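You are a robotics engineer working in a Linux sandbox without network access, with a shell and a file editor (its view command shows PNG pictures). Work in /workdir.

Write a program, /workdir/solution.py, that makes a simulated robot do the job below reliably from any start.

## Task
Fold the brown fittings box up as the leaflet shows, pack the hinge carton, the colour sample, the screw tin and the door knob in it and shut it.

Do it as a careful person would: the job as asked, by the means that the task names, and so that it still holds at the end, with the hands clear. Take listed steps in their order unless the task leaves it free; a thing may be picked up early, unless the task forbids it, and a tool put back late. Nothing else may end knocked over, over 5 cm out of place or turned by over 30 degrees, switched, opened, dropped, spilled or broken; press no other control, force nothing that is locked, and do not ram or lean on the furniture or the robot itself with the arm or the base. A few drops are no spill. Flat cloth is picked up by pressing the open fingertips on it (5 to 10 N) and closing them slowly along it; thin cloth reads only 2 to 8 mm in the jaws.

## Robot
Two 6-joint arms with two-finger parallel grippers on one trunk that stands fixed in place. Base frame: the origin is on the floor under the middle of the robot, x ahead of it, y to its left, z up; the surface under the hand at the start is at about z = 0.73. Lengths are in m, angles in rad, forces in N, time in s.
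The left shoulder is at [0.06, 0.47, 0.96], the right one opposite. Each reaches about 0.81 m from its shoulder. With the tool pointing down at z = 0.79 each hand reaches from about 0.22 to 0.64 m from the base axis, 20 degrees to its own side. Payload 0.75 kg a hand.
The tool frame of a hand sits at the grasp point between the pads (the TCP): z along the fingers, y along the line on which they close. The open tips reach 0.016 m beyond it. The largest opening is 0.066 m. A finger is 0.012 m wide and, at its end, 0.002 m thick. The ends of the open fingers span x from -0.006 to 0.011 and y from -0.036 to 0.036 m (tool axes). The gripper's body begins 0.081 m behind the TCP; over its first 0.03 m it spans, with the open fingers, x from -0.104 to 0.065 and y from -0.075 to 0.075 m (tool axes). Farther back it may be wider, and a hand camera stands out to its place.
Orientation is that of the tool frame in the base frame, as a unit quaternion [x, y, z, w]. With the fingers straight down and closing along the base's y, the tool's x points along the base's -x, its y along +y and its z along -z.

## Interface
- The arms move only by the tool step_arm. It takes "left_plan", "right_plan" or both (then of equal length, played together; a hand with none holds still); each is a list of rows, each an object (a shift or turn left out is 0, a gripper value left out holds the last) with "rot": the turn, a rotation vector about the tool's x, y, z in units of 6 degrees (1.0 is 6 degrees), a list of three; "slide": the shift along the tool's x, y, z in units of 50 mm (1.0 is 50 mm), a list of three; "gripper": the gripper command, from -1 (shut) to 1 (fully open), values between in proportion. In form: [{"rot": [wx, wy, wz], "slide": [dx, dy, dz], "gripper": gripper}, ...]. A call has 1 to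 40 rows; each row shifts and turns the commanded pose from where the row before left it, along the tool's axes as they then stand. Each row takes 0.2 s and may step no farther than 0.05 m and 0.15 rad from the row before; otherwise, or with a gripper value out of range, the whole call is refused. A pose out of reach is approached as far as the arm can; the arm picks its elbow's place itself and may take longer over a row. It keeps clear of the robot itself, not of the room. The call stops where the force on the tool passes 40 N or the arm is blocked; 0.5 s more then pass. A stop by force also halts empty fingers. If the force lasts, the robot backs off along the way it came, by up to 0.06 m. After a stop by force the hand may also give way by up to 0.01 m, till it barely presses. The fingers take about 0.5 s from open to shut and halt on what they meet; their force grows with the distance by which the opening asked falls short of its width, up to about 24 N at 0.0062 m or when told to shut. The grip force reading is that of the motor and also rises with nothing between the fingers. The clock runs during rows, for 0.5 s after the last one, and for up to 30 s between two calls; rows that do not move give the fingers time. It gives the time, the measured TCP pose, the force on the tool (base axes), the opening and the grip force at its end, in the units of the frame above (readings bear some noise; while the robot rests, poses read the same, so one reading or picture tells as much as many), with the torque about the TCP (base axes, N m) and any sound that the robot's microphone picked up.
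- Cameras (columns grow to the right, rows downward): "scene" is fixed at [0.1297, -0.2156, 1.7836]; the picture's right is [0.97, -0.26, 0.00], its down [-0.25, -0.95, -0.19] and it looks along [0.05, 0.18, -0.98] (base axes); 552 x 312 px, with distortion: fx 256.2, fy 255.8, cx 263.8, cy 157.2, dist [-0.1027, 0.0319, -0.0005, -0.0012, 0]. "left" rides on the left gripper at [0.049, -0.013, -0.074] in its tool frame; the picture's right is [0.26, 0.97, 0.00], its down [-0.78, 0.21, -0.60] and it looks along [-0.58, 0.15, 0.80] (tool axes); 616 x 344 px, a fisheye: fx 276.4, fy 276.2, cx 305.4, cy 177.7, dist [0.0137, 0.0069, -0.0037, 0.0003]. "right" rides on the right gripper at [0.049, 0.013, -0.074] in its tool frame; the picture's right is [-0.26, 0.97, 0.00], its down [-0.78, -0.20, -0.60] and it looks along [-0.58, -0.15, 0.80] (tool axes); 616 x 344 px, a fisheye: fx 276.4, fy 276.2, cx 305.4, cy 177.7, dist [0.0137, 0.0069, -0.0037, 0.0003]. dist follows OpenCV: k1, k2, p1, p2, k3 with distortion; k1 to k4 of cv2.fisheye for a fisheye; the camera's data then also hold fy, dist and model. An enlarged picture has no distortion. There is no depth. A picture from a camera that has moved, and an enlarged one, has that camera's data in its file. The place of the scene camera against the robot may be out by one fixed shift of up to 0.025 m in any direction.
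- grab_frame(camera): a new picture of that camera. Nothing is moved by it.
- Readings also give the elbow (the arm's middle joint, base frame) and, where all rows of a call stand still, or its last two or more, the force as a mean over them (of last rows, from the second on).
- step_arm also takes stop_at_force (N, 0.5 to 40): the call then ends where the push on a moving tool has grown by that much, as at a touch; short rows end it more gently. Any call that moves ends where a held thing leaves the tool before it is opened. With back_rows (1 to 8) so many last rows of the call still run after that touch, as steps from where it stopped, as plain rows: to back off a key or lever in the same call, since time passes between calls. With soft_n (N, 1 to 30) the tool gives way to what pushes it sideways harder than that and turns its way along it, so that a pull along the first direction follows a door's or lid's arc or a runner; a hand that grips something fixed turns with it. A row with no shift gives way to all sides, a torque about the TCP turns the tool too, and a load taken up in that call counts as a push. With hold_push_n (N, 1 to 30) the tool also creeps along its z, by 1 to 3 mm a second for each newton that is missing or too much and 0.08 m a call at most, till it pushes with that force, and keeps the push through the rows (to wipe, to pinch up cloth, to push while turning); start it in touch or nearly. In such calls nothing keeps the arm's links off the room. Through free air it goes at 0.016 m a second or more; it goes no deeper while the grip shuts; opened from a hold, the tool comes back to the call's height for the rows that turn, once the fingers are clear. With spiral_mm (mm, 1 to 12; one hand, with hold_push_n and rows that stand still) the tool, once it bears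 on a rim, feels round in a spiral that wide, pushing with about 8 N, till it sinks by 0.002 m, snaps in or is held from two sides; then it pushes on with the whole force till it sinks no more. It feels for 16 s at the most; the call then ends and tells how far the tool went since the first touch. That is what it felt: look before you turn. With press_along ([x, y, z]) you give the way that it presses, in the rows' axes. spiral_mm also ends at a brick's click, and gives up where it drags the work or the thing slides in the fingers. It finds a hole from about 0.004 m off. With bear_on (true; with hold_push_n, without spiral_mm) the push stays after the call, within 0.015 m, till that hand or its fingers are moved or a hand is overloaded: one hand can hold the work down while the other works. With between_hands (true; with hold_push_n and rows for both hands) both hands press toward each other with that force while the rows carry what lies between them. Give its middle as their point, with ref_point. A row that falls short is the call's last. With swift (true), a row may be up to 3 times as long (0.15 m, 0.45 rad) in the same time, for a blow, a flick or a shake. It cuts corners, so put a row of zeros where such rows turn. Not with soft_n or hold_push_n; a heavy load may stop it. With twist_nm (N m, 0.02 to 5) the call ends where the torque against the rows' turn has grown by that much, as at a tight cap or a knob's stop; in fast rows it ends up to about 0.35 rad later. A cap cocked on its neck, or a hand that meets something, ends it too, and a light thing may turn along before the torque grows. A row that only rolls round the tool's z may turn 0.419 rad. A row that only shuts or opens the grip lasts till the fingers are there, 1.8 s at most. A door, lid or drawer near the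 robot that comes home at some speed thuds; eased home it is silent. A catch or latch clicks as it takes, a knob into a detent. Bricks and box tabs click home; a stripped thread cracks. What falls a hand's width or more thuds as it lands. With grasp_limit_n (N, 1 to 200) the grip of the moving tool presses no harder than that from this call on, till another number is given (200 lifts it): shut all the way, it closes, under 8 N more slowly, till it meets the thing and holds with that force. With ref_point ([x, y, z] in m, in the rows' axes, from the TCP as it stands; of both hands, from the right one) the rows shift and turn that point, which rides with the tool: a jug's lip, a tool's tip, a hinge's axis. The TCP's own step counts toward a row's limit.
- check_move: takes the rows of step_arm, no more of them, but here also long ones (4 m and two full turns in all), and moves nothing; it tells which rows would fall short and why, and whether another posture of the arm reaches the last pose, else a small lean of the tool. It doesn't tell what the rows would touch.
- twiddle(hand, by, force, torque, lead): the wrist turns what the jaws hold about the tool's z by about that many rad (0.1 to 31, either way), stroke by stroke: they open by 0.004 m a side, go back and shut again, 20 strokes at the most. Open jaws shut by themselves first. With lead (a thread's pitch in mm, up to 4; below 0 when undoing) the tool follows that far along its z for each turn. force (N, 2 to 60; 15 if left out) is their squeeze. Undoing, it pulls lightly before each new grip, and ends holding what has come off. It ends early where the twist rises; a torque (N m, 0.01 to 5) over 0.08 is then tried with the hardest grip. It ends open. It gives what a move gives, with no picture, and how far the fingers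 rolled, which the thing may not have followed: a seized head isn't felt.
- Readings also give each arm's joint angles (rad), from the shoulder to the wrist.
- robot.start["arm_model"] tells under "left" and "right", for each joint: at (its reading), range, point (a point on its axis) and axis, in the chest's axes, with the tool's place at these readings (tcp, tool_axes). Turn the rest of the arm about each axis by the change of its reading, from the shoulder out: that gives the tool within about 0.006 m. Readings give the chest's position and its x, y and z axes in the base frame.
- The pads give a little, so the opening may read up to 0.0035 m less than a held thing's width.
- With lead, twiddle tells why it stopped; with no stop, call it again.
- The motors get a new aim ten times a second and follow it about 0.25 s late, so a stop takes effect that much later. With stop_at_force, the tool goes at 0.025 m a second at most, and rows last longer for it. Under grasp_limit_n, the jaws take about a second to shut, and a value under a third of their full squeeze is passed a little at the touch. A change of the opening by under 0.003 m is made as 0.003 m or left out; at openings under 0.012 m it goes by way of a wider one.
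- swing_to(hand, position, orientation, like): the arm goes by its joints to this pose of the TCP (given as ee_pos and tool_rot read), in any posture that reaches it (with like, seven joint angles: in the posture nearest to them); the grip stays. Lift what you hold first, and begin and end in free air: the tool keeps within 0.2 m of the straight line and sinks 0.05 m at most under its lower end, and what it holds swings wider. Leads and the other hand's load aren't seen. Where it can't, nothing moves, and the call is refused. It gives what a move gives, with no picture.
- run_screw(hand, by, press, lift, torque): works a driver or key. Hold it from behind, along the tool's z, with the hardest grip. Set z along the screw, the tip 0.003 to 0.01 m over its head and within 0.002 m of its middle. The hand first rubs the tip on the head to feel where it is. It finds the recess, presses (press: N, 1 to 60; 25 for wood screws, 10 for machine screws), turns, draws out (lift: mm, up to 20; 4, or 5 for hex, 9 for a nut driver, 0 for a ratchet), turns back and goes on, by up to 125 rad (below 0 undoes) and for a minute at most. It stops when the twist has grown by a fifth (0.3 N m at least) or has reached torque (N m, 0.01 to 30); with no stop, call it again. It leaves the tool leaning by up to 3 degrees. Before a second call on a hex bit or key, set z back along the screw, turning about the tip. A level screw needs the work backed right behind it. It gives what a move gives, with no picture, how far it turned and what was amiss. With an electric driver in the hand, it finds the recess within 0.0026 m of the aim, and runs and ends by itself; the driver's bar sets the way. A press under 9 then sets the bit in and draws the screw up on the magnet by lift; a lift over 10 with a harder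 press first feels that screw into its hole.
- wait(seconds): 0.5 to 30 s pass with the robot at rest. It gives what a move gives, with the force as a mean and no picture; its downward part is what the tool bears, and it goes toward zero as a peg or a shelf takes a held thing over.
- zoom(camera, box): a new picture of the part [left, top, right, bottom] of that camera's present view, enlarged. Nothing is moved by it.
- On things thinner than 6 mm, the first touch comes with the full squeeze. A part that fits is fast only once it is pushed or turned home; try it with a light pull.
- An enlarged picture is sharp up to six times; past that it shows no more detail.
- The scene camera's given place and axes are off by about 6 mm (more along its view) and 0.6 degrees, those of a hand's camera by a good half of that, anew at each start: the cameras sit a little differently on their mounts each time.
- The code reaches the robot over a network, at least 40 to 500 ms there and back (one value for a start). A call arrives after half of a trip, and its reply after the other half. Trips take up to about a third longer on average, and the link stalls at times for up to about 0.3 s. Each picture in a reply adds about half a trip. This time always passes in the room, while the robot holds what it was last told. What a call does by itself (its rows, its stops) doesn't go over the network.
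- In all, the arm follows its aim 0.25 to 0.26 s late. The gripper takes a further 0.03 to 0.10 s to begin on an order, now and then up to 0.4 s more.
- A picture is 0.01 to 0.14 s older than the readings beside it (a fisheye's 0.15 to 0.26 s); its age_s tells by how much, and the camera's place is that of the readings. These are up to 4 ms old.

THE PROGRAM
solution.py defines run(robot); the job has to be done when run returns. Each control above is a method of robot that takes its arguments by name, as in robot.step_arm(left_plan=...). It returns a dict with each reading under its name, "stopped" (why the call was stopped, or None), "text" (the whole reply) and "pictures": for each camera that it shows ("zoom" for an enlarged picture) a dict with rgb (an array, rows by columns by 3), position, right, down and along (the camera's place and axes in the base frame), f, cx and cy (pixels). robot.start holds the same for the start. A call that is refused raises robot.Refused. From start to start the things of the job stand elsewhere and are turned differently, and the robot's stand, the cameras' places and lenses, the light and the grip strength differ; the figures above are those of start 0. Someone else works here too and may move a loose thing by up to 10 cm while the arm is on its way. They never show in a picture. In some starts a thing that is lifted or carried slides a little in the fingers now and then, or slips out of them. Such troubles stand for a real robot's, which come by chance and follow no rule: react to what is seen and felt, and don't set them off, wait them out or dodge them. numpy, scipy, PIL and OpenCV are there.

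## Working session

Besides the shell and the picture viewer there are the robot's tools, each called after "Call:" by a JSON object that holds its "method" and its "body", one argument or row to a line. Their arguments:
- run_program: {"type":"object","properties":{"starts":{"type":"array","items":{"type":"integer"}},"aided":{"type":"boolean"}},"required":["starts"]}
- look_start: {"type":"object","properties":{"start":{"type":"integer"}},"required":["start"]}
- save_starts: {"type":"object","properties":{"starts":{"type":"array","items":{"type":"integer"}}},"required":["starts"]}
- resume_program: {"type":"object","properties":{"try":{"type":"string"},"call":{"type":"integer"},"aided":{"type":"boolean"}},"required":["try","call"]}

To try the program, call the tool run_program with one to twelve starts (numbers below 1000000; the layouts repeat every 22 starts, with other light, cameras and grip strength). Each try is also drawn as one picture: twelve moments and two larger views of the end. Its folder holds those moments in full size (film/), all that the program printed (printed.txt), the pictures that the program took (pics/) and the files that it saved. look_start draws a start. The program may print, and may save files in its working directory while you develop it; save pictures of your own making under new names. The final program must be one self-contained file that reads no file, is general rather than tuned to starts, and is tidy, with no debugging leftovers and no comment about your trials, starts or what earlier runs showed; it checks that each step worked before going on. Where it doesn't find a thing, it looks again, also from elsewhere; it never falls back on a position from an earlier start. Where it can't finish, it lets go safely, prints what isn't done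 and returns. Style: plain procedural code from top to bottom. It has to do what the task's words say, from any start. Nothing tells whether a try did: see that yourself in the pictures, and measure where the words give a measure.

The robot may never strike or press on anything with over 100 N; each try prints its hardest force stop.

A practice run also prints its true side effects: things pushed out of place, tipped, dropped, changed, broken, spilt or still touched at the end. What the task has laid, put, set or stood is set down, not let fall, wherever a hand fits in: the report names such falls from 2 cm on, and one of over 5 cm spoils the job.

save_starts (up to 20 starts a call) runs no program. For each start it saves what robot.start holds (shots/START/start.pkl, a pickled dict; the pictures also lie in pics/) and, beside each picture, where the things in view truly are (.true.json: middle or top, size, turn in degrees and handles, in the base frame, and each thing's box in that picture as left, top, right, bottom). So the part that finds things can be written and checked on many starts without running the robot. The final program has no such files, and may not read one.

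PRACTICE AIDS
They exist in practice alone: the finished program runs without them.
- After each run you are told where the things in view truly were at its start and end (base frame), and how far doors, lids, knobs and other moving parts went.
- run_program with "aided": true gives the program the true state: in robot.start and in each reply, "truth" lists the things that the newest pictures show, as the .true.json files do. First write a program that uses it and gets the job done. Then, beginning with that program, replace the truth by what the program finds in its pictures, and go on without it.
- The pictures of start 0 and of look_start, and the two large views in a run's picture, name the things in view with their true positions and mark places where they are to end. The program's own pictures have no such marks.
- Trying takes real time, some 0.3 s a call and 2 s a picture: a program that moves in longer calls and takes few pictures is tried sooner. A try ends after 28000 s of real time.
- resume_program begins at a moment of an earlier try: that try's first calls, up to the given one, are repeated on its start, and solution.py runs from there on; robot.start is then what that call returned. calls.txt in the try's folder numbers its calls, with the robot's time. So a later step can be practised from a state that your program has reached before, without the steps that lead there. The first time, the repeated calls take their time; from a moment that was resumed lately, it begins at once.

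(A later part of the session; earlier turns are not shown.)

```bash
cd /workdir && cat src/3_sight.py
```

```text
# ---------------------------------------------------------------- pictures

def project(picture, points):
    """The pixels at which points of the base frame appear."""
    x, y, z = np.moveaxis((points - picture["position"]) @ picture["axes"], -1, 0)
    k = picture["dist"]
    if picture["model"] == "fisheye":
        radius = np.hypot(x, y) + 1e-9
        t = np.arctan2(radius, z)
        scale = t * (1 + k[0] * t ** 2 + k[1] * t ** 4 + k[2] * t ** 6 + k[3] * t ** 8) / radius
        scale = np.where(t < 1.15, scale, 1e3)
    else:
        squared = (x * x + y * y) / (z * z)
        scale = (1 + k[0] * squared + k[1] * squared ** 2 + k[4] * squared ** 3) / z
    return np.stack([picture["cx"] + picture["f"] * x * scale, picture["cy"] + picture["fy"] * y * scale], -1)


def sampled(image, pixels, outside=0.0):
    pixels = np.clip(pixels, -100, 2000).astype(np.float32)
    return cv2.remap(image, pixels[..., 0], pixels[..., 1], cv2.INTER_LINEAR, borderValue=(outside,) * 3)


def given_camera(data):
    """Place and axes of a camera as the robot gives them."""
    left, _, right = np.linalg.svd(np.column_stack([data["right"], data["down"], data["along"]]))
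    return Pose(np.array(data["position"]) * 1000, left @ right)


def hand_camera(hand, q, offsets, mount):
    tool = forward(hand, q + offsets)
    return Pose(tool.p + tool.R @ mount.p, tool.R @ mount.R)


def arm_spheres(camera):
    """Centres and radii of spheres that cover what the arms may hide from a camera."""
    spheres = []
    for hand in HANDS:
        if hand != camera:
            _, points, tool = links(hand, joints(hand) + ARM[hand]["offsets"])
            spheres += [(*(points[0] + t * (points[2] - points[0])), 65) for t in np.linspace(0, 1, 6)]
            spheres += [(*(points[2] + t * (points[3] - points[2])), 45) for t in np.linspace(0, 1, 9)]
            spheres += [(*(tool.p + tool.R @ (x, y, z)), radius) for x, y, z, radius in (
                (0, 0, -160, 50), (0, -40, -95, 50), (0, 40, -95, 50), (-85, 0, -115, 45), (50, 0, -85, 42),
                (0, -25, -40, 38), (0, 25, -40, 38), (0, 0, -5, 18))]
    return np.array(spheres)


def behind_arms(picture, points):
    ray, centres = unit(points - picture["position"]), picture["spheres"][:, :3] - picture["position"]
    along = ray @ centres.T
    return np.any((dot(centres, centres) - along ** 2 < picture["spheres"][:, 3] ** 2) & (along > 0), axis=-1)


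def as_picture(camera, data):
    """A picture with its calibrated camera, and with how brown and how light each pixel is."""
    colour = cv2.GaussianBlur(data["rgb"].astype(np.float32), (0, 0), 0.8)
    red, green, blue = cv2.split(colour)
    picture = {"camera": camera, "colour": colour, "spheres": arm_spheres(camera),
               "brown": (red - green) / (red + green + 8) + 0.4 * (green - blue) / (green + blue + 8),
               "light": np.log(colour.mean(2) + 8), "model": data.get("model"), "dist": data.get("dist", np.zeros(5)),
               "f": data["f"], "fy": data.get("fy", data["f"]), "cx": data["cx"], "cy": data["cy"]}
    picture["dark"] = (picture["light"] < np.percentile(picture["light"], 80) - 0.7).astype(np.float32)
    if camera == "scene":
        given, error = given_camera(data), CAMERA[camera]["error"]
        picture.update(position=given.p + error[:3], axes=rotation(error[3:]) @ given.R)
    else:
        place = hand_camera(camera, joints(camera), ARM[camera]["offsets"], CAMERA[camera]["mount"])
        picture.update(position=place.p, axes=place.R, joints=joints(camera))
    return picture


def take(camera):
    reply = ROBOT["reading"] = ROBOT["link"].grab_frame(camera=camera)
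    return as_picture(camera, reply["pictures"][camera])


def zoom_on(points, margin):
    """The part of the scene camera's view that holds the points, enlarged."""
    scene = as_picture("scene", ROBOT["link"].start["pictures"]["scene"])
    pixels = project(scene, np.vstack([points + margin * level(heading) for heading in range(0, 360, 45)]))
    size = np.array(scene["light"].shape[::-1])
    extent = size * min(1, max(np.ptp(pixels, axis=0) / size))
    corner = np.clip((pixels.min(0) + pixels.max(0) - extent) / 2, 0, size - extent)
    reply = ROBOT["reading"] = ROBOT["link"].zoom(camera="scene", box=[*corner.tolist(), *(corner + extent).tolist()])
    return as_picture("scene", reply["pictures"]["zoom"])


def plane_grid(middle, radius, cell):
    """Level points round a middle: columns run along x and rows along y."""
    span = np.arange(-int(radius / cell), int(radius / cell) + 1) * cell
    return middle + np.stack([*np.meshgrid(span, span), np.zeros((len(span), len(span)))], -1)


def shadow_mask(picture, polygons, middle, radius, cell):
    """What the polygons cover of the plane grid, as the camera sees them."""
    eye, half = picture["position"], int(radius / cell)
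    mask = np.zeros((2 * half + 1, 2 * half + 1), np.uint8)
    for polygon in polygons:
        cast = eye + (polygon - eye) * ((middle[2] - eye[2]) / (polygon[:, 2:] - eye[2]))
        cv2.fillPoly(mask, [np.round(((cast - middle)[:, :2] / cell + half) * 16).astype(np.int32)], 1, shift=4)
    return mask


def grown(mask, cells):
    return cv2.dilate(mask, cv2.getStructuringElement(cv2.MORPH_ELLIPSE, (2 * int(cells) + 1,) * 2))


def mean_under(image, mask):
    """The mean of the image under the mask, for every place of the mask's middle."""
    return cv2.filter2D(image, -1, mask.astype(np.float32) / mask.sum(), borderType=cv2.BORDER_CONSTANT)


# ---------------------------------------------------------------- following the box

def flat_map():
    """The number of the panel, from 1, at each millimetre of the flat blank."""
    labels = np.zeros((720, 320), np.uint8)
    for number, panel in enumerate(PANELS.values(), 1):
        cv2.fillPoly(labels, [np.round((panel.outline + (160, 360)) * 16).astype(np.int32)], number, shift=4)
    return labels


FLAT_MAP = flat_map()


def panel_at(flat):
    cell = np.round(np.clip(flat[..., :2] + (160, 360), 0, (319, 719))).astype(int)
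    return FLAT_MAP[cell[..., 1], cell[..., 0]].astype(int) - 1


def rim_samples():
    """Points along each panel's rim on both faces, with the way outward, the face and the panel's number."""
    samples = []
    for number, panel in enumerate(PANELS.values()):
        corners = np.insert(panel.outline, 2, CARD / 2, axis=1)
        following = np.roll(corners, -1, axis=0)
        sense = np.sign(np.cross(corners, following)[:, 2].sum())
        for a, b in zip(corners, following):
            count = int(length(b - a) / 6) if length(b - a) > 12 else 0
            for i, face in itertools.product(range(count), (1, -1)):
                samples.append((*(a + (b - a) * (i + 0.5) / count + face * UP * CARD / 2),
                                *np.cross(unit(b - a), UP) * sense, face, number))
    samples = np.array(samples)
    return samples[:, :3], samples[:, 3:6], samples[:, 6], samples[:, 7].astype(int)


RIM_POINT, RIM_OUTWARD, RIM_FACE, RIM_PANEL = rim_samples()
RIM_CUT = panel_at(RIM_POINT + 3.5 * RIM_OUTWARD) < 0


def first_hits(rotations, shifts, eye, points):
    """For rays from the eye through points: the first panel met, and how far along, as a share of the way."""
    start = np.einsum("kji,kj->ki", rotations, eye - shifts)
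    ray = (points - eye) @ rotations
    share = (CARD / 2 - start[:, 2:]) / np.where(np.abs(ray[..., 2]) < 1e-6, 1e-6, ray[..., 2])
    met = panel_at(start[:, None] + share[..., None] * ray) == np.arange(len(NAMES))[:, None]
    share = np.where(met & (share > 0), share, np.inf)
    return share.argmin(0), share.min(0)


def visible_edges(picture, box, names):
    """The rim samples of these panels that should show as edges in the picture."""
    frames = panel_frames(box["angles"])
    rotations, shifts = (np.array(part) for part in zip(*frames.values()))
    eye = to_box(picture["position"], box)
    chosen = np.isin(RIM_PANEL, [NAMES.index(name) for name in names])
    panel = RIM_PANEL[chosen]
    point = np.einsum("nij,nj->ni", rotations[panel], RIM_POINT[chosen]) + shifts[panel]
    outward = np.einsum("nij,nj->ni", rotations[panel], RIM_OUTWARD[chosen])
    face = rotations[panel][:, :, 2] * RIM_FACE[chosen, None]
    ray, tangent = unit(point - eye), np.cross(outward, face)
    contour = (dot(face, ray) < 0) != (dot(outward, ray) < 0)
    ridge = (dot(face, ray) < 0) & (dot(outward, ray) < -0.3) & RIM_CUT[chosen]
    away = unit(np.cross(tangent, ray))
    away *= np.sign(dot(away, outward + face))[:, None]
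    behind, depth = first_hits(rotations, shifts, eye, point + 2.5 * away)
    gap = np.abs(dot(point - shifts[behind], rotations[behind][:, :, 2]) - CARD / 2)
    free = contour & np.isinf(depth)
    shown = free | contour & (depth > 1) & (gap > 4) | ridge & (depth > 1)
    shown &= first_hits(rotations, shifts, eye, point)[1] > 0.999
    pixel, aside, along = (project(picture, from_box(point + step, box)) for step in (0, away, tangent))
    normal = unit(along - pixel)[:, ::-1] * (1, -1)
    scale = dot(aside - pixel, normal)
    shown &= np.all((pixel > 3) & (pixel < np.array(picture["light"].shape[::-1]) - 4), axis=1)
    shown &= ~behind_arms(picture, from_box(point, box))
    edges = {"panel": panel, "point": point, "away": away, "pixel": pixel, "free": free, "scale": np.abs(scale),
             "normal": normal * np.sign(scale)[:, None], "weight": np.minimum(1, length(along - pixel))}
    return {key: value[shown] for key, value in edges.items()}


def edge_strength(picture, edges, reach):
    """How much the picture looks like each edge, at half pixels up to the reach to both sides of it.

    Against the room an edge is where the card's colour ends, against other card where the light changes.
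    Also tells where there is no card, and where dark parts of the robot may be in the way.
    """
    offsets = np.arange(-reach - 2, reach + 2.1, 0.5)
    pixels = edges["pixel"][:, None] + offsets[:, None] * edges["normal"][:, None]
    colours = CAMERA[picture["camera"]]
    card = (sampled(picture["brown"], pixels) - colours["table"]) / (colours["card"] - colours["table"])
    light = sampled(picture["light"], pixels)
    dark = ((sampled(picture["dark"], pixels, 1) > 0.3) & (card < 0.6)).astype(np.uint8)
    hidden = cv2.dilate(dark, np.ones((1, 13), np.uint8))[:, 4:-4] > 0
    card = np.clip(card, -0.3, 1.5)
    inside, outside = card[:, :-8], card[:, 8:]
    shading = np.abs(light[:, :-8] - light[:, 8:]) / 0.35 * (np.minimum(inside, outside) > 0.5)
    strength = np.where(edges["free"][:, None], (inside - outside) * (outside < 0.7), shading)
    return strength * ~hidden, (inside < 0.4) & ~hidden, hidden


def agreement(pictures, box, names):
    """The evidence for the panels' edges being where the model has them, and how much there was to see."""
    evidence = seen = 0.0
    for picture in pictures:
        edges = visible_edges(picture, box, names)
        if len(edges["point"]):
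            strength, bare, hidden = edge_strength(picture, edges, 1)
            weight = edges["weight"] * ~hidden.any(1) * np.where(edges["free"], 1, 0.6)
            evidence += weight @ (np.clip(strength.max(1), 0, 1) - 0.3 - 0.4 * bare.all(1))
            seen += weight.sum()
    return evidence, seen


def edge_equations(picture, box, names, creases, reach):
    """The pixels by which edges lie off the model, and how these follow the box, its creases and the camera."""
    edges = visible_edges(picture, box, names)
    if not len(edges["point"]):
        return np.zeros((0, 9 + len(creases))), np.zeros(0), np.zeros(0)
    strength = edge_strength(picture, edges, reach)[0]
    rows, best = np.arange(len(strength)), np.clip(strength.argmax(1), 1, strength.shape[1] - 2)
    before, peak, after = (strength[rows, best + i] for i in (-1, 0, 1))
    fine = np.clip((before - after) / np.minimum(before - 2 * peak + after, -1e-6) / 2, -1, 1)
    found = (peak > 0.35) & (peak >= np.maximum(before, after)) & (np.minimum(before, after) > 0)
    if reach > 4:
        found &= edges["free"]
    point, away, frames = edges["point"], edges["away"], panel_frames(box["angles"])
    outward = away @ box_axes(box).T
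    columns = [outward[:, 0], outward[:, 1], np.cross(from_box(point, box) - box["centre"], outward)[:, 2] / 57.3]
    for name in creases:
        R, shift = frames[name]
        pivot, axis = R @ (PANELS[name].crease + UP * CARD / 2) + shift, R @ np.cross(PANELS[name].outward, UP)
        carried = np.isin(edges["panel"], [NAMES.index(other_name) for other_name in carried_by(name)])
        columns.append(carried * dot(np.cross(axis, point - pivot), away) / 57.3)
    columns += [*-outward.T, *np.cross(outward, from_box(point, box) - picture["position"]).T / 57.3]
    spread = np.hypot(0.5 + reach / 8, 0.5 * edges["scale"])
    slopes = np.column_stack(columns) * (edges["scale"] / spread)[:, None]
    weight = edges["weight"] * np.where(edges["free"], 1, 0.3) / 3
    return slopes[found], (((best + fine) / 2 - reach) / spread)[found], weight[found]


def fit_model(pictures, box, names, creases, reaches, box_play, camera_play):
    """Shifts the box, its creases and the cameras, each within its play, till the edges match the pictures.

    Returns the inverse of the covariance of these changes.
    """
    shared = 3 + len(creases)
    play = np.array([*box_play, *creases.values(), *np.repeat(camera_play, 3).tolist() * len(pictures)], float)
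    total = np.zeros(len(play))
    for reach in reaches:
        parts = [edge_equations(picture, box, names, creases, reach) for picture in pictures]
        slopes = np.vstack([np.hstack([part[0][:, :shared], np.kron(np.eye(len(parts))[i], part[0][:, shared:])])
                            for i, part in enumerate(parts)])
        misses, weight = (np.concatenate([part[i] for part in parts]) for i in (1, 2))
        change = np.zeros(len(play))
        for _ in range(5):
            trust = weight / (1 + (misses - slopes @ change) ** 2)
            information = slopes.T @ (slopes * trust[:, None]) + np.diag(play ** -2)
            change = np.linalg.solve(information, slopes.T @ (trust * misses) - total / play ** 2)
        total += change
        box.update(centre=box["centre"] + (*change[:2], 0), heading=box["heading"] + change[2])
        box["angles"] = {**box["angles"], **{name: box["angles"][name] + c for name, c in zip(creases, change[3:])}}
        for picture, shift in zip(pictures, change[shared:].reshape(-1, 6)):
            picture.update(position=picture["position"] + shift[:3], axes=rotation(shift[3:]) @ picture["axes"])
    return information


def search_box(picture, box, radius, turns):
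    """The box laid where its outline best covers what is brown, within a radius and at one of the turns."""
    cell, size = 4, 380
    grid = plane_grid(box["centre"], radius + size, cell)
    pixels = project(picture, grid)
    brown = sampled(picture["brown"], pixels)
    clear = (sampled(picture["dark"], pixels, 1) < 0.3) & ~behind_arms(picture, grid)
    if clear.sum() < 500:
        return dict(box)
    card = np.clip((brown - np.percentile(brown[clear], 25)) / 0.05 - 1.8, -1, 1).astype(np.float32) * clear
    near = length(grid - box["centre"]) <= radius
    best, found = -np.inf, None
    for heading in box["heading"] + np.array(turns):
        mask = shadow_mask(picture, outlines({**box, "heading": heading}), box["centre"], size, cell)
        ring = grown(mask, 25 / cell) - mask
        score = np.where(near, mean_under(card, mask) - mean_under(card, ring), -np.inf)
        if score.max() > best:
            best, found = score.max(), {**box, "heading": heading, "centre": grid.reshape(-1, 3)[score.argmax()]}
    return found


def learn_colours(picture, box):
    """Notes how brown the flat blank and the table round it are to this camera."""
    grid = plane_grid(box["centre"], 380, 4)
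    pixels = project(picture, grid)
    brown = sampled(picture["brown"], pixels)
    clear = (sampled(picture["dark"], pixels, 1) < 0.3) & ~behind_arms(picture, grid)
    mask = shadow_mask(picture, outlines(box), box["centre"], 380, 4)
    card, table = brown[clear & (mask > 0)], brown[clear & (grown(mask, 10) > mask)]
    if min(len(card), len(table)) < 100 or np.median(card) - np.median(table) < 0.06:
        raise RuntimeError("the flat box is not to be seen")
    CAMERA[picture["camera"]].update(card=np.median(card), table=np.median(table))


def matches(pictures, box, names):
    evidence, seen = agreement(pictures, box, names)
    return seen > 15 and evidence > 0.2 * seen


def scan_creases(pictures, box, ranges, names):
    """Sets a group of creases to the angles, within their ranges, that the pictures bear out best."""
    spacing = 2 if len(ranges) == 1 else 4
    options = [{**box["angles"], **dict(zip(ranges, angles))}
               for angles in itertools.product(*(np.arange(low, high + 1, spacing) for low, high in ranges.values()))]
    box["angles"] = max(options, key=lambda angles: agreement(pictures, {**box, "angles": angles}, names)[0])


def look(*groups, hands=HANDS):
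    """Brings BOX up to date. Each group gives creases that have been worked, with the range that each may be in."""
    pictures = [zoom_on(np.vstack(outlines(BOX)), 25)] + [take(hand) for hand in hands]
    unsure = [{name for crease in group for name in carried_by(crease)} for group in groups]
    sure = [name for name in NAMES if not any(name in names for names in unsure)]
    box = dict(BOX)
    fit_model(pictures, box, sure, {}, (14, 8, 5, 3), (10, 10, 3), (0.3, 0.05))
    if not matches(pictures, box, sure):
        pictures[0] = zoom_on(np.vstack(outlines(BOX)), 130)
        box = search_box(pictures[0], BOX, 130, range(-45, 46, 3))
        fit_model(pictures, box, sure, {}, (14, 8, 5, 3), (10, 10, 3), (0.3, 0.05))
        if not matches(pictures, box, sure):
            raise RuntimeError("the box is not to be seen")
    for i, group in enumerate(groups):
        scan_creases(pictures, box, group, unsure[i].difference(*unsure[i + 1:]))
    bent = {name: 3 for name, angle in box["angles"].items() if abs(angle) > 3}
    fit_model(pictures, box, NAMES, bent, (3, 2, 2), (2, 2, 1), (0.7, 0.15))
    BOX.update(box)
```

```bash
cd /workdir && cat src/4_survey.py && cat dev/debug.py dev/t1.py
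```

```text
# ---------------------------------------------------------------- finding the box and calibrating

WORK_MIDDLE = np.array([440.0, 0.0, TABLE])

# Where each hand looks at its own end of the blank: u, v toward that end, distance, tilt, sway and twist.
CALIBRATION_VIEWS = ((0, 10, 330, 0, 5, 0), (-60, 30, 230, -10, -12, -60), (-50, 30, 230, 10, 0, -135),
                     (70, 30, 210, 20, 25, -70), (-20, 50, 200, 15, 45, 20), (70, 30, 220, 20, 15, 80),
                     (-60, 30, 210, 0, 10, 125), (-80, 40, 200, -15, 30, 40))


def begin(robot):
    ROBOT.update(link=robot, reading=robot.start, clicks=0)
    CAMERA["scene"] = {"error": np.zeros(6)}
    BOX.clear()
    PLACES.clear()
    for hand in HANDS:
        ARM[hand] = {"offsets": np.zeros(6)}
        restart_from_here(hand, OPEN)
        tool, camera = actual(hand), given_camera(robot.start["pictures"][hand])
        CAMERA[hand] = {"mount": Pose(tool.R.T @ (camera.p - tool.p), tool.R.T @ camera.R)}


def stand_aside(x=70, y=190):
    """Takes both hands back over the robot's stand, out of the scene camera's way."""
    points = {hand: np.array([x, y * side_of(hand), 1010.0]) for hand in HANDS}
    move({hand: route(hand, Pose(point, natural(hand, point), OPEN), 260) for hand, point in points.items()})


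def in_sight(distance):
    """The point of the tool's frame, at a distance from the hand's camera, that the fingers do not hide."""
    return np.array([49 - 0.36 * distance, 0, distance - 74])


def align_scene_camera(picture):
    """Corrects the scene camera so that it shows the blank where BOX has it."""
    given = given_camera(ROBOT["link"].start["pictures"]["scene"])
    fit_model([picture], dict(BOX), NAMES, {}, (20, 12, 8, 5, 3, 2), (0.01, 0.01, 0.01), (15, 0.6))
    CAMERA["scene"]["error"] = np.array([*(picture["position"] - given.p),
                                         *rotation_vector(picture["axes"] @ given.R.T)])


def find_blank():
    """Finds the flat blank with the scene camera."""
    for place in ((70, 190), (200, 480), (70, 190)):
        stand_aside(*place)
        box = {"centre": WORK_MIDDLE, "heading": 1.0, "angles": dict.fromkeys(NAMES[1:], 0.0)}
        box = search_box(zoom_on(WORK_MIDDLE + np.outer((1, -1), 330 * V), 260), box, 300, range(0, 360, 3))
        picture = zoom_on(np.vstack(outlines(box)), 45)
        try:
            learn_colours(picture, box)
        except RuntimeError:
            continue
        fit_model([picture], box, NAMES, {}, (20, 12, 8, 5, 3), (30, 30, 5), (10, 0.3))
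        if matches([picture], box, NAMES):
            BOX.update(box)
            return align_scene_camera(picture)
    raise RuntimeError("the flat box is not to be found")


def sighting(hand, first):
    """The hand camera's pose against the blank as its picture shows it, with a weighting. None if unclear."""
    picture, box = take(hand), dict(BOX)
    if first:
        box = search_box(picture, box, 70, range(-8, 9, 2))
        learn_colours(picture, box)
    information = fit_model([picture], box, NAMES, {}, (30, 20, 12, 8, 5, 3, 2), (0.01, 0.01, 0.01), (15, 3))
    if not matches([picture], box, NAMES):
        return None
    covariance = np.linalg.inv(information[3:, 3:]) + np.diag(np.repeat((0.5, 0.12), 3) ** 2)
    back = turn(UP, -box["heading"])
    return (hand, picture["joints"], Pose(back @ (picture["position"] - box["centre"]), back @ picture["axes"]),
            np.linalg.cholesky(np.linalg.inv(covariance)).T)


def adjust_arms(sightings, box, mounts):
    """Finds the joint offsets, camera mounts and place of the blank that best explain the sightings."""
    play = np.array([20, 20, 2] + ([0.015, 0.01, 0.015, 0.035, 0.035, 0.035] + [3] * 3 + [0.35] * 3) * 2)

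    def unpacked(x):
        values = dict(zip(HANDS, (x * play)[3:].reshape(2, 12)))
        return (box["centre"] + (*(x * play)[:2], 0), box["heading"] + x[2] * play[2],
                {hand: (y[:6], Pose(mounts[hand].p + y[6:9], rotation(y[9:]) @ mounts[hand].R))
                 for hand, y in values.items()})

    def misfit(x):
        centre, heading, arms = unpacked(x)
        errors, ahead = [x], turn(UP, heading)
        for hand, q, seen, weighting in sightings:
            camera = hand_camera(hand, q, *arms[hand])
            error = weighting @ (*(camera.p - centre - ahead @ seen.p), *rotation_vector(camera.R @ (ahead @ seen.R).T))
            errors.append(error / (1 + error @ error / 25) ** 0.35)
        return np.concatenate(errors)

    centre, heading, arms = unpacked(least_squares(misfit, np.zeros(len(play)), ftol=1e-5).x)
    BOX.update(centre=centre, heading=heading)
    for hand, (offsets, mount) in arms.items():
        q = ARM[hand]["q"] + offsets - ARM[hand]["offsets"]
        ARM[hand].update(offsets=offsets, q=q, aim=forward(hand, q)._replace(width=aim(hand).width))
        CAMERA[hand]["mount"] = mount


def calibration_pose(hand, u, v, distance, tilt, sway, twist):
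    target = from_box((u, 110 + v if end_of(hand) > 0 else -230 - v, 0))
    R = natural(hand, target) @ turn(V, -tilt) @ turn(U, sway * side_of(hand)) @ turn(UP, twist * side_of(hand))
    return raised(hand, Pose(target - R @ in_sight(distance), R, OPEN), 80)


def calibrate():
    """Learns from views of the flat blank how far the arms and cameras lie from where they are read."""
    mounts = {hand: CAMERA[hand]["mount"] for hand in HANDS}
    for _ in range(3):
        find_blank()
        box, sightings = dict(BOX), []
        for view in CALIBRATION_VIEWS:
            poses = {hand: calibration_pose(hand, *view) for hand in HANDS}
            poses = {hand: pose for hand, pose in poses.items() if awkwardness(hand, pose) < 1}
            if poses:
                move({hand: route(hand, pose, 80) for hand, pose in poses.items()}, still=2)
                seen = [sighting(hand, all(s[0] != hand for s in sightings)) for hand in poses]
                sightings += filter(None, seen)
                adjust_arms(sightings, box, mounts)
        stand_aside()
        picture = zoom_on(np.vstack(outlines(box)), 45)
        if matches([picture], box, NAMES) and all(sum(s[0] == hand for s in sightings) >= 5 for hand in HANDS):
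            ahead = turn(UP, BOX["heading"] - box["heading"])
            picture.update(position=BOX["centre"] + ahead @ (picture["position"] - box["centre"]),
                           axes=ahead @ picture["axes"])
            return align_scene_camera(picture)
    raise RuntimeError("the cameras and arms cannot be brought to agree")


# ---------------------------------------------------------------- finding the things to pack

# Size, colour, gripping force, and the place in the box: u, and v toward the end of the hand that packs it.
Item = namedtuple("Item", "size colour force place")
ITEMS = {"hinge carton": Item((82, 46, 23), "blue", 10, (36, 24)),
         "colour sample": Item((66, 44, 18), "black", 10, (-36, 32)),
         "screw tin": Item((43, 43, 21), "red", 12, (-36, 36)),
         "door knob": Item((30, 30, 23), "brass", 12, (36, 45))}


def is_round(name):
    return ITEMS[name].size[0] == ITEMS[name].size[1]


def footprint(name, centre, heading):
    long, wide, _ = ITEMS[name].size
    if is_round(name):
        return centre + np.array([level(a) for a in range(0, 360, 20)]) * long / 2
    return centre + np.array([(1, 1, 0), (-1, 1, 0), (-1, -1, 0), (1, -1, 0)]) * (long, wide, 0) / 2 @ turn(UP, -heading)


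def likeness(colours, kind):
    """From 0 to 1, how far each of the colours is of the kind."""
    red, green, blue = cv2.split(colours)
    warm, yellow = (red - green) / (red + green + 8), (green - blue) / (green + blue + 8)
    cold = (blue - red) / (blue + red + 8)
    light = np.log(colours.mean(2) + 8)
    measure = {"blue": (cold - 0.08) / 0.12, "red": (warm - yellow - 0.08) / 0.1, "brass": (yellow - warm - 0.18) / 0.1,
               "black": np.minimum((np.percentile(light, 75) - light - 0.2) / 0.25, (0.2 - np.abs(cold)) / 0.06)}
    return np.clip(measure[kind], 0, 1)


def search_item(picture, name, middle, radius, cell):
    """The middle and heading of a thing within a radius of a point, and how well it matches there."""
    height, size = ITEMS[name].size[2], 75
    middle = np.array([*middle[:2], TABLE + height / 2])
    grid = plane_grid(middle, radius + size, cell)
    like = likeness(sampled(picture["colour"], project(picture, grid)), ITEMS[name].colour)
    allowed = (length(grid - middle) <= radius) & (grid[..., 0] > 190) & ~behind_arms(picture, grid)
    best = (middle, 0.0, -1.0)
    for heading in [0] if is_round(name) else np.arange(0, 180, 3 * cell):
        layers = [footprint(name, middle + UP * height * t, heading) for t in np.linspace(-0.5, 0.5, 5)]
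        mask = shadow_mask(picture, layers, middle, size, cell)
        rim = mask & grown(1 - mask, 9 / cell)
        score = mean_under(like, rim) - mean_under(like, grown(mask, 9 / cell) - mask)
        if ITEMS[name].colour == "black":  # it bears a white label
            label = shadow_mask(picture, [middle + (layers[-1] - middle) * (0.35, 0.35, 1)], middle, size, cell)
            score -= 0.3 * mean_under(like, label)
        score = np.where(allowed, score, -1)
        if score.max() > best[2]:
            best = grid.reshape(-1, 3)[score.argmax()], float(heading), score.max()
    return best


def spot_item(picture, name, middle, radius):
    """Notes in PLACES where the picture shows the thing, if it does."""
    rough = search_item(picture, name, middle, radius, 3)[0]
    centre, heading, score = search_item(picture, name, rough, 12, 1)
    if score > 0.45:
        PLACES[name] = centre, heading
    return score > 0.45


def survey(names):
    """Looks for things all over the table: with the scene camera, then from elsewhere with the hands'."""
    stand_aside()
    missing = list(names)
    for y in (300, -370, 0):
        middle = WORK_MIDDLE + y * V
        picture = zoom_on(middle[None], 300) if missing else None
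        missing = [name for name in missing if not spot_item(picture, name, middle, 310)]
    for y, x in itertools.product((400, 150, -150, -450), (330, 550)):
        if missing:
            hand, middle = HANDS[y < 0], np.array([x, y, TABLE])
            R = natural(hand, middle)
            move({hand: route(hand, raised(hand, Pose(middle - R @ in_sight(400), R, OPEN), 260), 260)}, still=2)
            picture = take(hand)
            missing = [name for name in missing if not spot_item(picture, name, middle, 220)]
            stand_aside()
    if missing:
        raise RuntimeError(f"not to be found: {', '.join(missing)}")



# ================================================================ development only
import pickle, os, sys, time, traceback, base64, zlib
np.set_printoptions(precision=1, suppress=True, linewidth=200)
LOG = open('log.txt', 'w'); DEV = {'n': 0, 'truth': {}, 'rec': 0, 'dry': False, 'cheat': False}
def log(*a): print(*a, file=LOG); LOG.flush()
class Link:
    def __init__(s, r): s.r = r; s.start = r.start; s.Refused = r.Refused; note(r.start)
    def __getattr__(s, k):
        def call(**kw):
            r = getattr(s.r, k)(**kw); DEV['n'] += 1; note(r)
            if k == 'step_arm':
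                extra = [l for l in r['text'].split('\n') if not l.startswith(('left', 'right', 'chest', 'time_s', 'stops so far'))]
                if extra: log('   !!', str(extra)[:130])
            return r
        return call
def note(r):
    DEV['t'] = r.get('time_s', DEV.get('t', 0))
    for t in r.get('truth', []):
        n = t['name'].replace('brown fittings box', '').strip() or 'box'
        DEV['truth'][n] = dict(t, n=DEV['n'])
def true_box(fresh=4):
    T = DEV['truth']
    if 'box' not in T: return None
    b = T['box']; heading = b['yaw'] - 90; c = np.array([*b['centre'][:2], 0.73]) * 1000
    m = np.sign(sin(heading)); ang = {}
    for n, t in T.items():
        if 'now' in t and t['n'] >= DEV['n'] - fresh:
            n = n.replace('lid wing', 'wing').replace('lid flap', 'flap').replace('left', 'far' if m > 0 else 'near').replace('right', 'near' if m > 0 else 'far')
            ang[n] = t['now']
    return {'centre': c, 'heading': heading, 'angles': ang}
def short(n): return ''.join(w[0] for w in n.split()) if ' ' in n else n
def compare(tag, names=()):
    t = true_box(); s = '#%d t%.0f %s box %.0f %.0f %.1f' % (DEV['n'], DEV['t'], tag, *BOX['centre'][:2], BOX['heading'])
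    if t:
        s += ' err %.1f %.1f %.1f ' % (*(BOX['centre'] - t['centre'])[:2], wrapped(BOX['heading'] - t['heading']))
        s += ' '.join('%s=%.0f(%.1f)' % (short(n), BOX['angles'][n], a) for n, a in t['angles'].items() if n in names or abs(a - BOX['angles'][n]) > 4)
    else: s += ' ' + ' '.join('%s=%.0f' % (short(n), BOX['angles'][n]) for n in names)
    log(s); return t
def snapshot(): return dict(ARM=ARM, CAMERA=CAMERA, BOX=BOX, PLACES=PLACES, truth=DEV['truth'], n=DEV['n'], clicks=ROBOT['clicks'], scene={k: v for k, v in ROBOT['link'].start['pictures']['scene'].items() if k != 'rgb'})
def plain(x):
    if isinstance(x, Pose): return ('Pose', tuple(x))
    if isinstance(x, dict): return {k: plain(v) for k, v in x.items()}
    return x
def unplain(x):
    if isinstance(x, tuple) and len(x) == 2 and isinstance(x[0], str) and x[0] == 'Pose': return Pose(*x[1])
    if isinstance(x, dict): return {k: unplain(v) for k, v in x.items()}
    return x
def mark(tag):
    report(tag)
    if DEV['dry']: return
    pickle.dump(plain(snapshot()), open('state_%s.pkl' % tag, 'wb')); log('MARK', tag, 'call', DEV['n'], 't%.0f' % DEV['t'])
def load_state(st):
    st = unplain(st)
    for k in ('ARM', 'CAMERA', 'BOX', 'PLACES'): globals()[k].clear(); globals()[k].update(st[k])
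    DEV.update(truth=st['truth'], n=st['n']); return st
def restore(robot):
    st = load_state(pickle.loads(base64.b64decode(STATE))); ROBOT.update(link=robot, reading=robot.start, clicks=st['clicks'])
    robot.start = dict(robot.start, pictures={'scene': dict(st['scene'], rgb=np.zeros((312, 552, 3), np.uint8))})
    if DEV['dry']: move({h: [aim(h)] for h in HANDS})
def rep(tag, h, part=TIP):
    if DEV['dry']: return
    a = aim(h); p = whereabouts(h, part)
    log('  ', tag, h[0], 'tip', p, 'err', p - to_box(a.p + a.R @ part), 'F', (box_axes().T @ reading(h, 'wrist_force')).round(), 'w %.1f' % opening(h))
_as_picture = as_picture; RAW = []
def as_picture(camera, data):
    p = _as_picture(camera, data)
    if data is not ROBOT['link'].start['pictures']['scene']: RAW.append((camera, data, {k: v for k, v in ROBOT['reading'].items() if 'joint' in k}))
    del RAW[:-6]; return p
def record(kind, before, count, **more):
    DEV['rec'] += 1
    pics = [(c, dict(d, rgb=cv2.imencode('.png', d['rgb'])[1].tobytes()), r) for c, d, r in RAW[-count:]]
    pickle.dump(dict(state=before, pics=pics, truth=true_box(), things=dict(DEV['truth']), **more), open('rec_%03d_%s.pkl' % (DEV['rec'], kind), 'wb'))
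def frozen(): return pickle.loads(pickle.dumps(plain(snapshot())))
_look = look
def look(*groups, hands=HANDS):
    names = [n for g in groups for n in g]
    if DEV['dry']:
        BOX['angles'] = {**BOX['angles'], **{n: DRY[n].pop(0) if len(DRY[n]) > 1 else DRY[n][0] for n in names}}; return
    before = frozen(); RAW.clear()
    try: _look(*groups, hands=hands)
    except RuntimeError as e:
        log('   look failed', e)
        if not DEV['cheat']: record('look', before, 6, groups=groups); raise
    record('look', before, 6, groups=groups); t = compare('look', names)
    if DEV['cheat'] and t:
        BOX['angles'] = {**BOX['angles'], **t['angles']}
        if length(BOX['centre'] - t['centre']) > 2.5 or abs(wrapped(BOX['heading'] - t['heading'])) > 1.2: BOX.update(centre=t['centre'], heading=t['heading']); log('   (pose from truth)')
_sighting = sighting
def sighting(hand, first):
    before = frozen(); s = _sighting(hand, first); record('calib', before, 1)
    if s is None: log('   no sighting', hand)
    return s
_spot_item = spot_item
def spot_item(picture, name, middle, radius):
    before = frozen(); ok = _spot_item(picture, name, middle, radius); t = DEV['truth'].get(name)
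    if picture is not DEV.get('pic'): record('item', before, 1, name=name, middle=middle, radius=radius); DEV['pic'] = picture
    if ok: log('   spot', name, picture['camera'], PLACES[name][0][:2], *(('err', PLACES[name][0][:2] - np.array(t['centre'][:2]) * 1000, round(wrapped(PLACES[name][1] - t['yaw'], 180)) * (not is_round(name))) if t else ()))
    return ok
# ---- design-time clearance model
BODY = np.array([[-30, 30, -75, 75, -111, -81], [-35, 35, -35, 35, -200, -111], [-120, -30, -24, 24, -145, -85], [30, 68, -33, 33, -105, -70], [-28, 28, -63, 63, -81, -50]], float)
GRID = np.vstack([np.stack(np.meshgrid(*[np.linspace(b[2 * i], b[2 * i + 1], 4) for i in range(3)]), -1).reshape(-1, 3) for b in BODY[:4]])
def hand_points(w): return np.vstack([GRID, [[x * (6 + 22 * t), s * (w / 2 + o * (2 + 28 * t)), 16 - 71 * t] for t in np.linspace(0, 1, 5) for s in (1, -1) for x in (1, -1) for o in (0, 1)]])
def watch():
    pts = {h: aim(h).p + hand_points(aim(h).width) @ aim(h).R.T for h in HANDS}; best = 1e9
    for h, o in (HANDS, HANDS[::-1]):
        L = (pts[h] - aim(o).p) @ aim(o).R; d = np.maximum(BODY[None, :, 0::2] - L[:, None], L[:, None] - BODY[None, :, 1::2])
        best = min(best, (length(np.maximum(d, 0)) + np.minimum(d.max(2), 0)).min())
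    out = {'hands': best}
    for h in HANDS:
        q = ARM[h]['q']; n = h[0]
        out[n + 'table'] = pts[h][:256, 2].min() - TABLE; out[n + 'plat'] = np.maximum(pts[h][:, 0] - 160, pts[h][:, 2] - 830).min()
        out[n + 'reach'] = 606 - length(to_wrist(h, aim(h))); out[n + 'q4'] = abs(q[4]) * 50
        out.update({n + 'lim%d' % j: 100 * min(q[j] - JOINT_RANGE[j, 0], JOINT_RANGE[j, 1] - q[j]) for j in range(6)})
        if BOX: DEV.setdefault('low', []).append(to_box(pts[h][pts[h][:, 2] < TABLE + 35]))
    m = DEV.setdefault('min', {})
    for k, v in out.items(): m[k] = min(m.get(k, 1e9), v)
def report(tag):
    if DEV['dry']: log('==', tag, {k: round(v) for k, v in DEV.pop('min', {}).items() if v < 18}, 'rows', DEV.pop('rows', 0))
_move = move
def move(ways, pace=35, turning=8, closing=30, still=0, **options):
    if not DEV['dry']: return _move(ways, pace, turning, closing, still, **options)
    rows = {h: in_rows(aim(h), way, pace, turning, closing) for h, way in ways.items()}; n = max(map(len, rows.values()))
    for i in range(n):
        for h, poses in rows.items():
            pose = poses[min(i, len(poses) - 1)]; q = inverse(h, pose, ARM[h]['q'])
            if np.abs(q - ARM[h]['q']).max() > 0.35: log('   jump', h, q - ARM[h]['q'])
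            ARM[h].update(q=q, aim=pose)
        watch()
    DEV['rows'] = DEV.get('rows', 0) + n + still + 3
    ROBOT['reading'] = {h + k: v for h in HANDS for k, v in (('_joint angles', np.insert(ARM[h]['q'] - ARM[h]['offsets'], 2, 0)), ('_grip_width', max(aim(h).width, DEV.get('held', 2)) / 1000), ('_wrist_force', np.zeros(3)), ('_grasp_force', 10))}
_wait = wait
def wait(seconds):
    if not DEV['dry']: _wait(seconds)
def run(robot):
    try: trial(robot if DEV['dry'] else Link(robot))
    except Exception: log(traceback.format_exc()[-900:])
    log('END t%.0f calls %d cpu %.0f' % (DEV.get('t', 0), DEV['n'], time.process_time()))
def trial(robot):
    begin(robot); calibrate(); compare('calibrated')
    for h in HANDS: log(h, 'off', np.degrees(ARM[h]['offsets']), 'mount', CAMERA[h]['mount'].p, 'colours %.2f %.2f' % (CAMERA[h]['card'], CAMERA[h]['table']))
    log('scene', CAMERA['scene']); survey(ITEMS); mark('surveyed')
```

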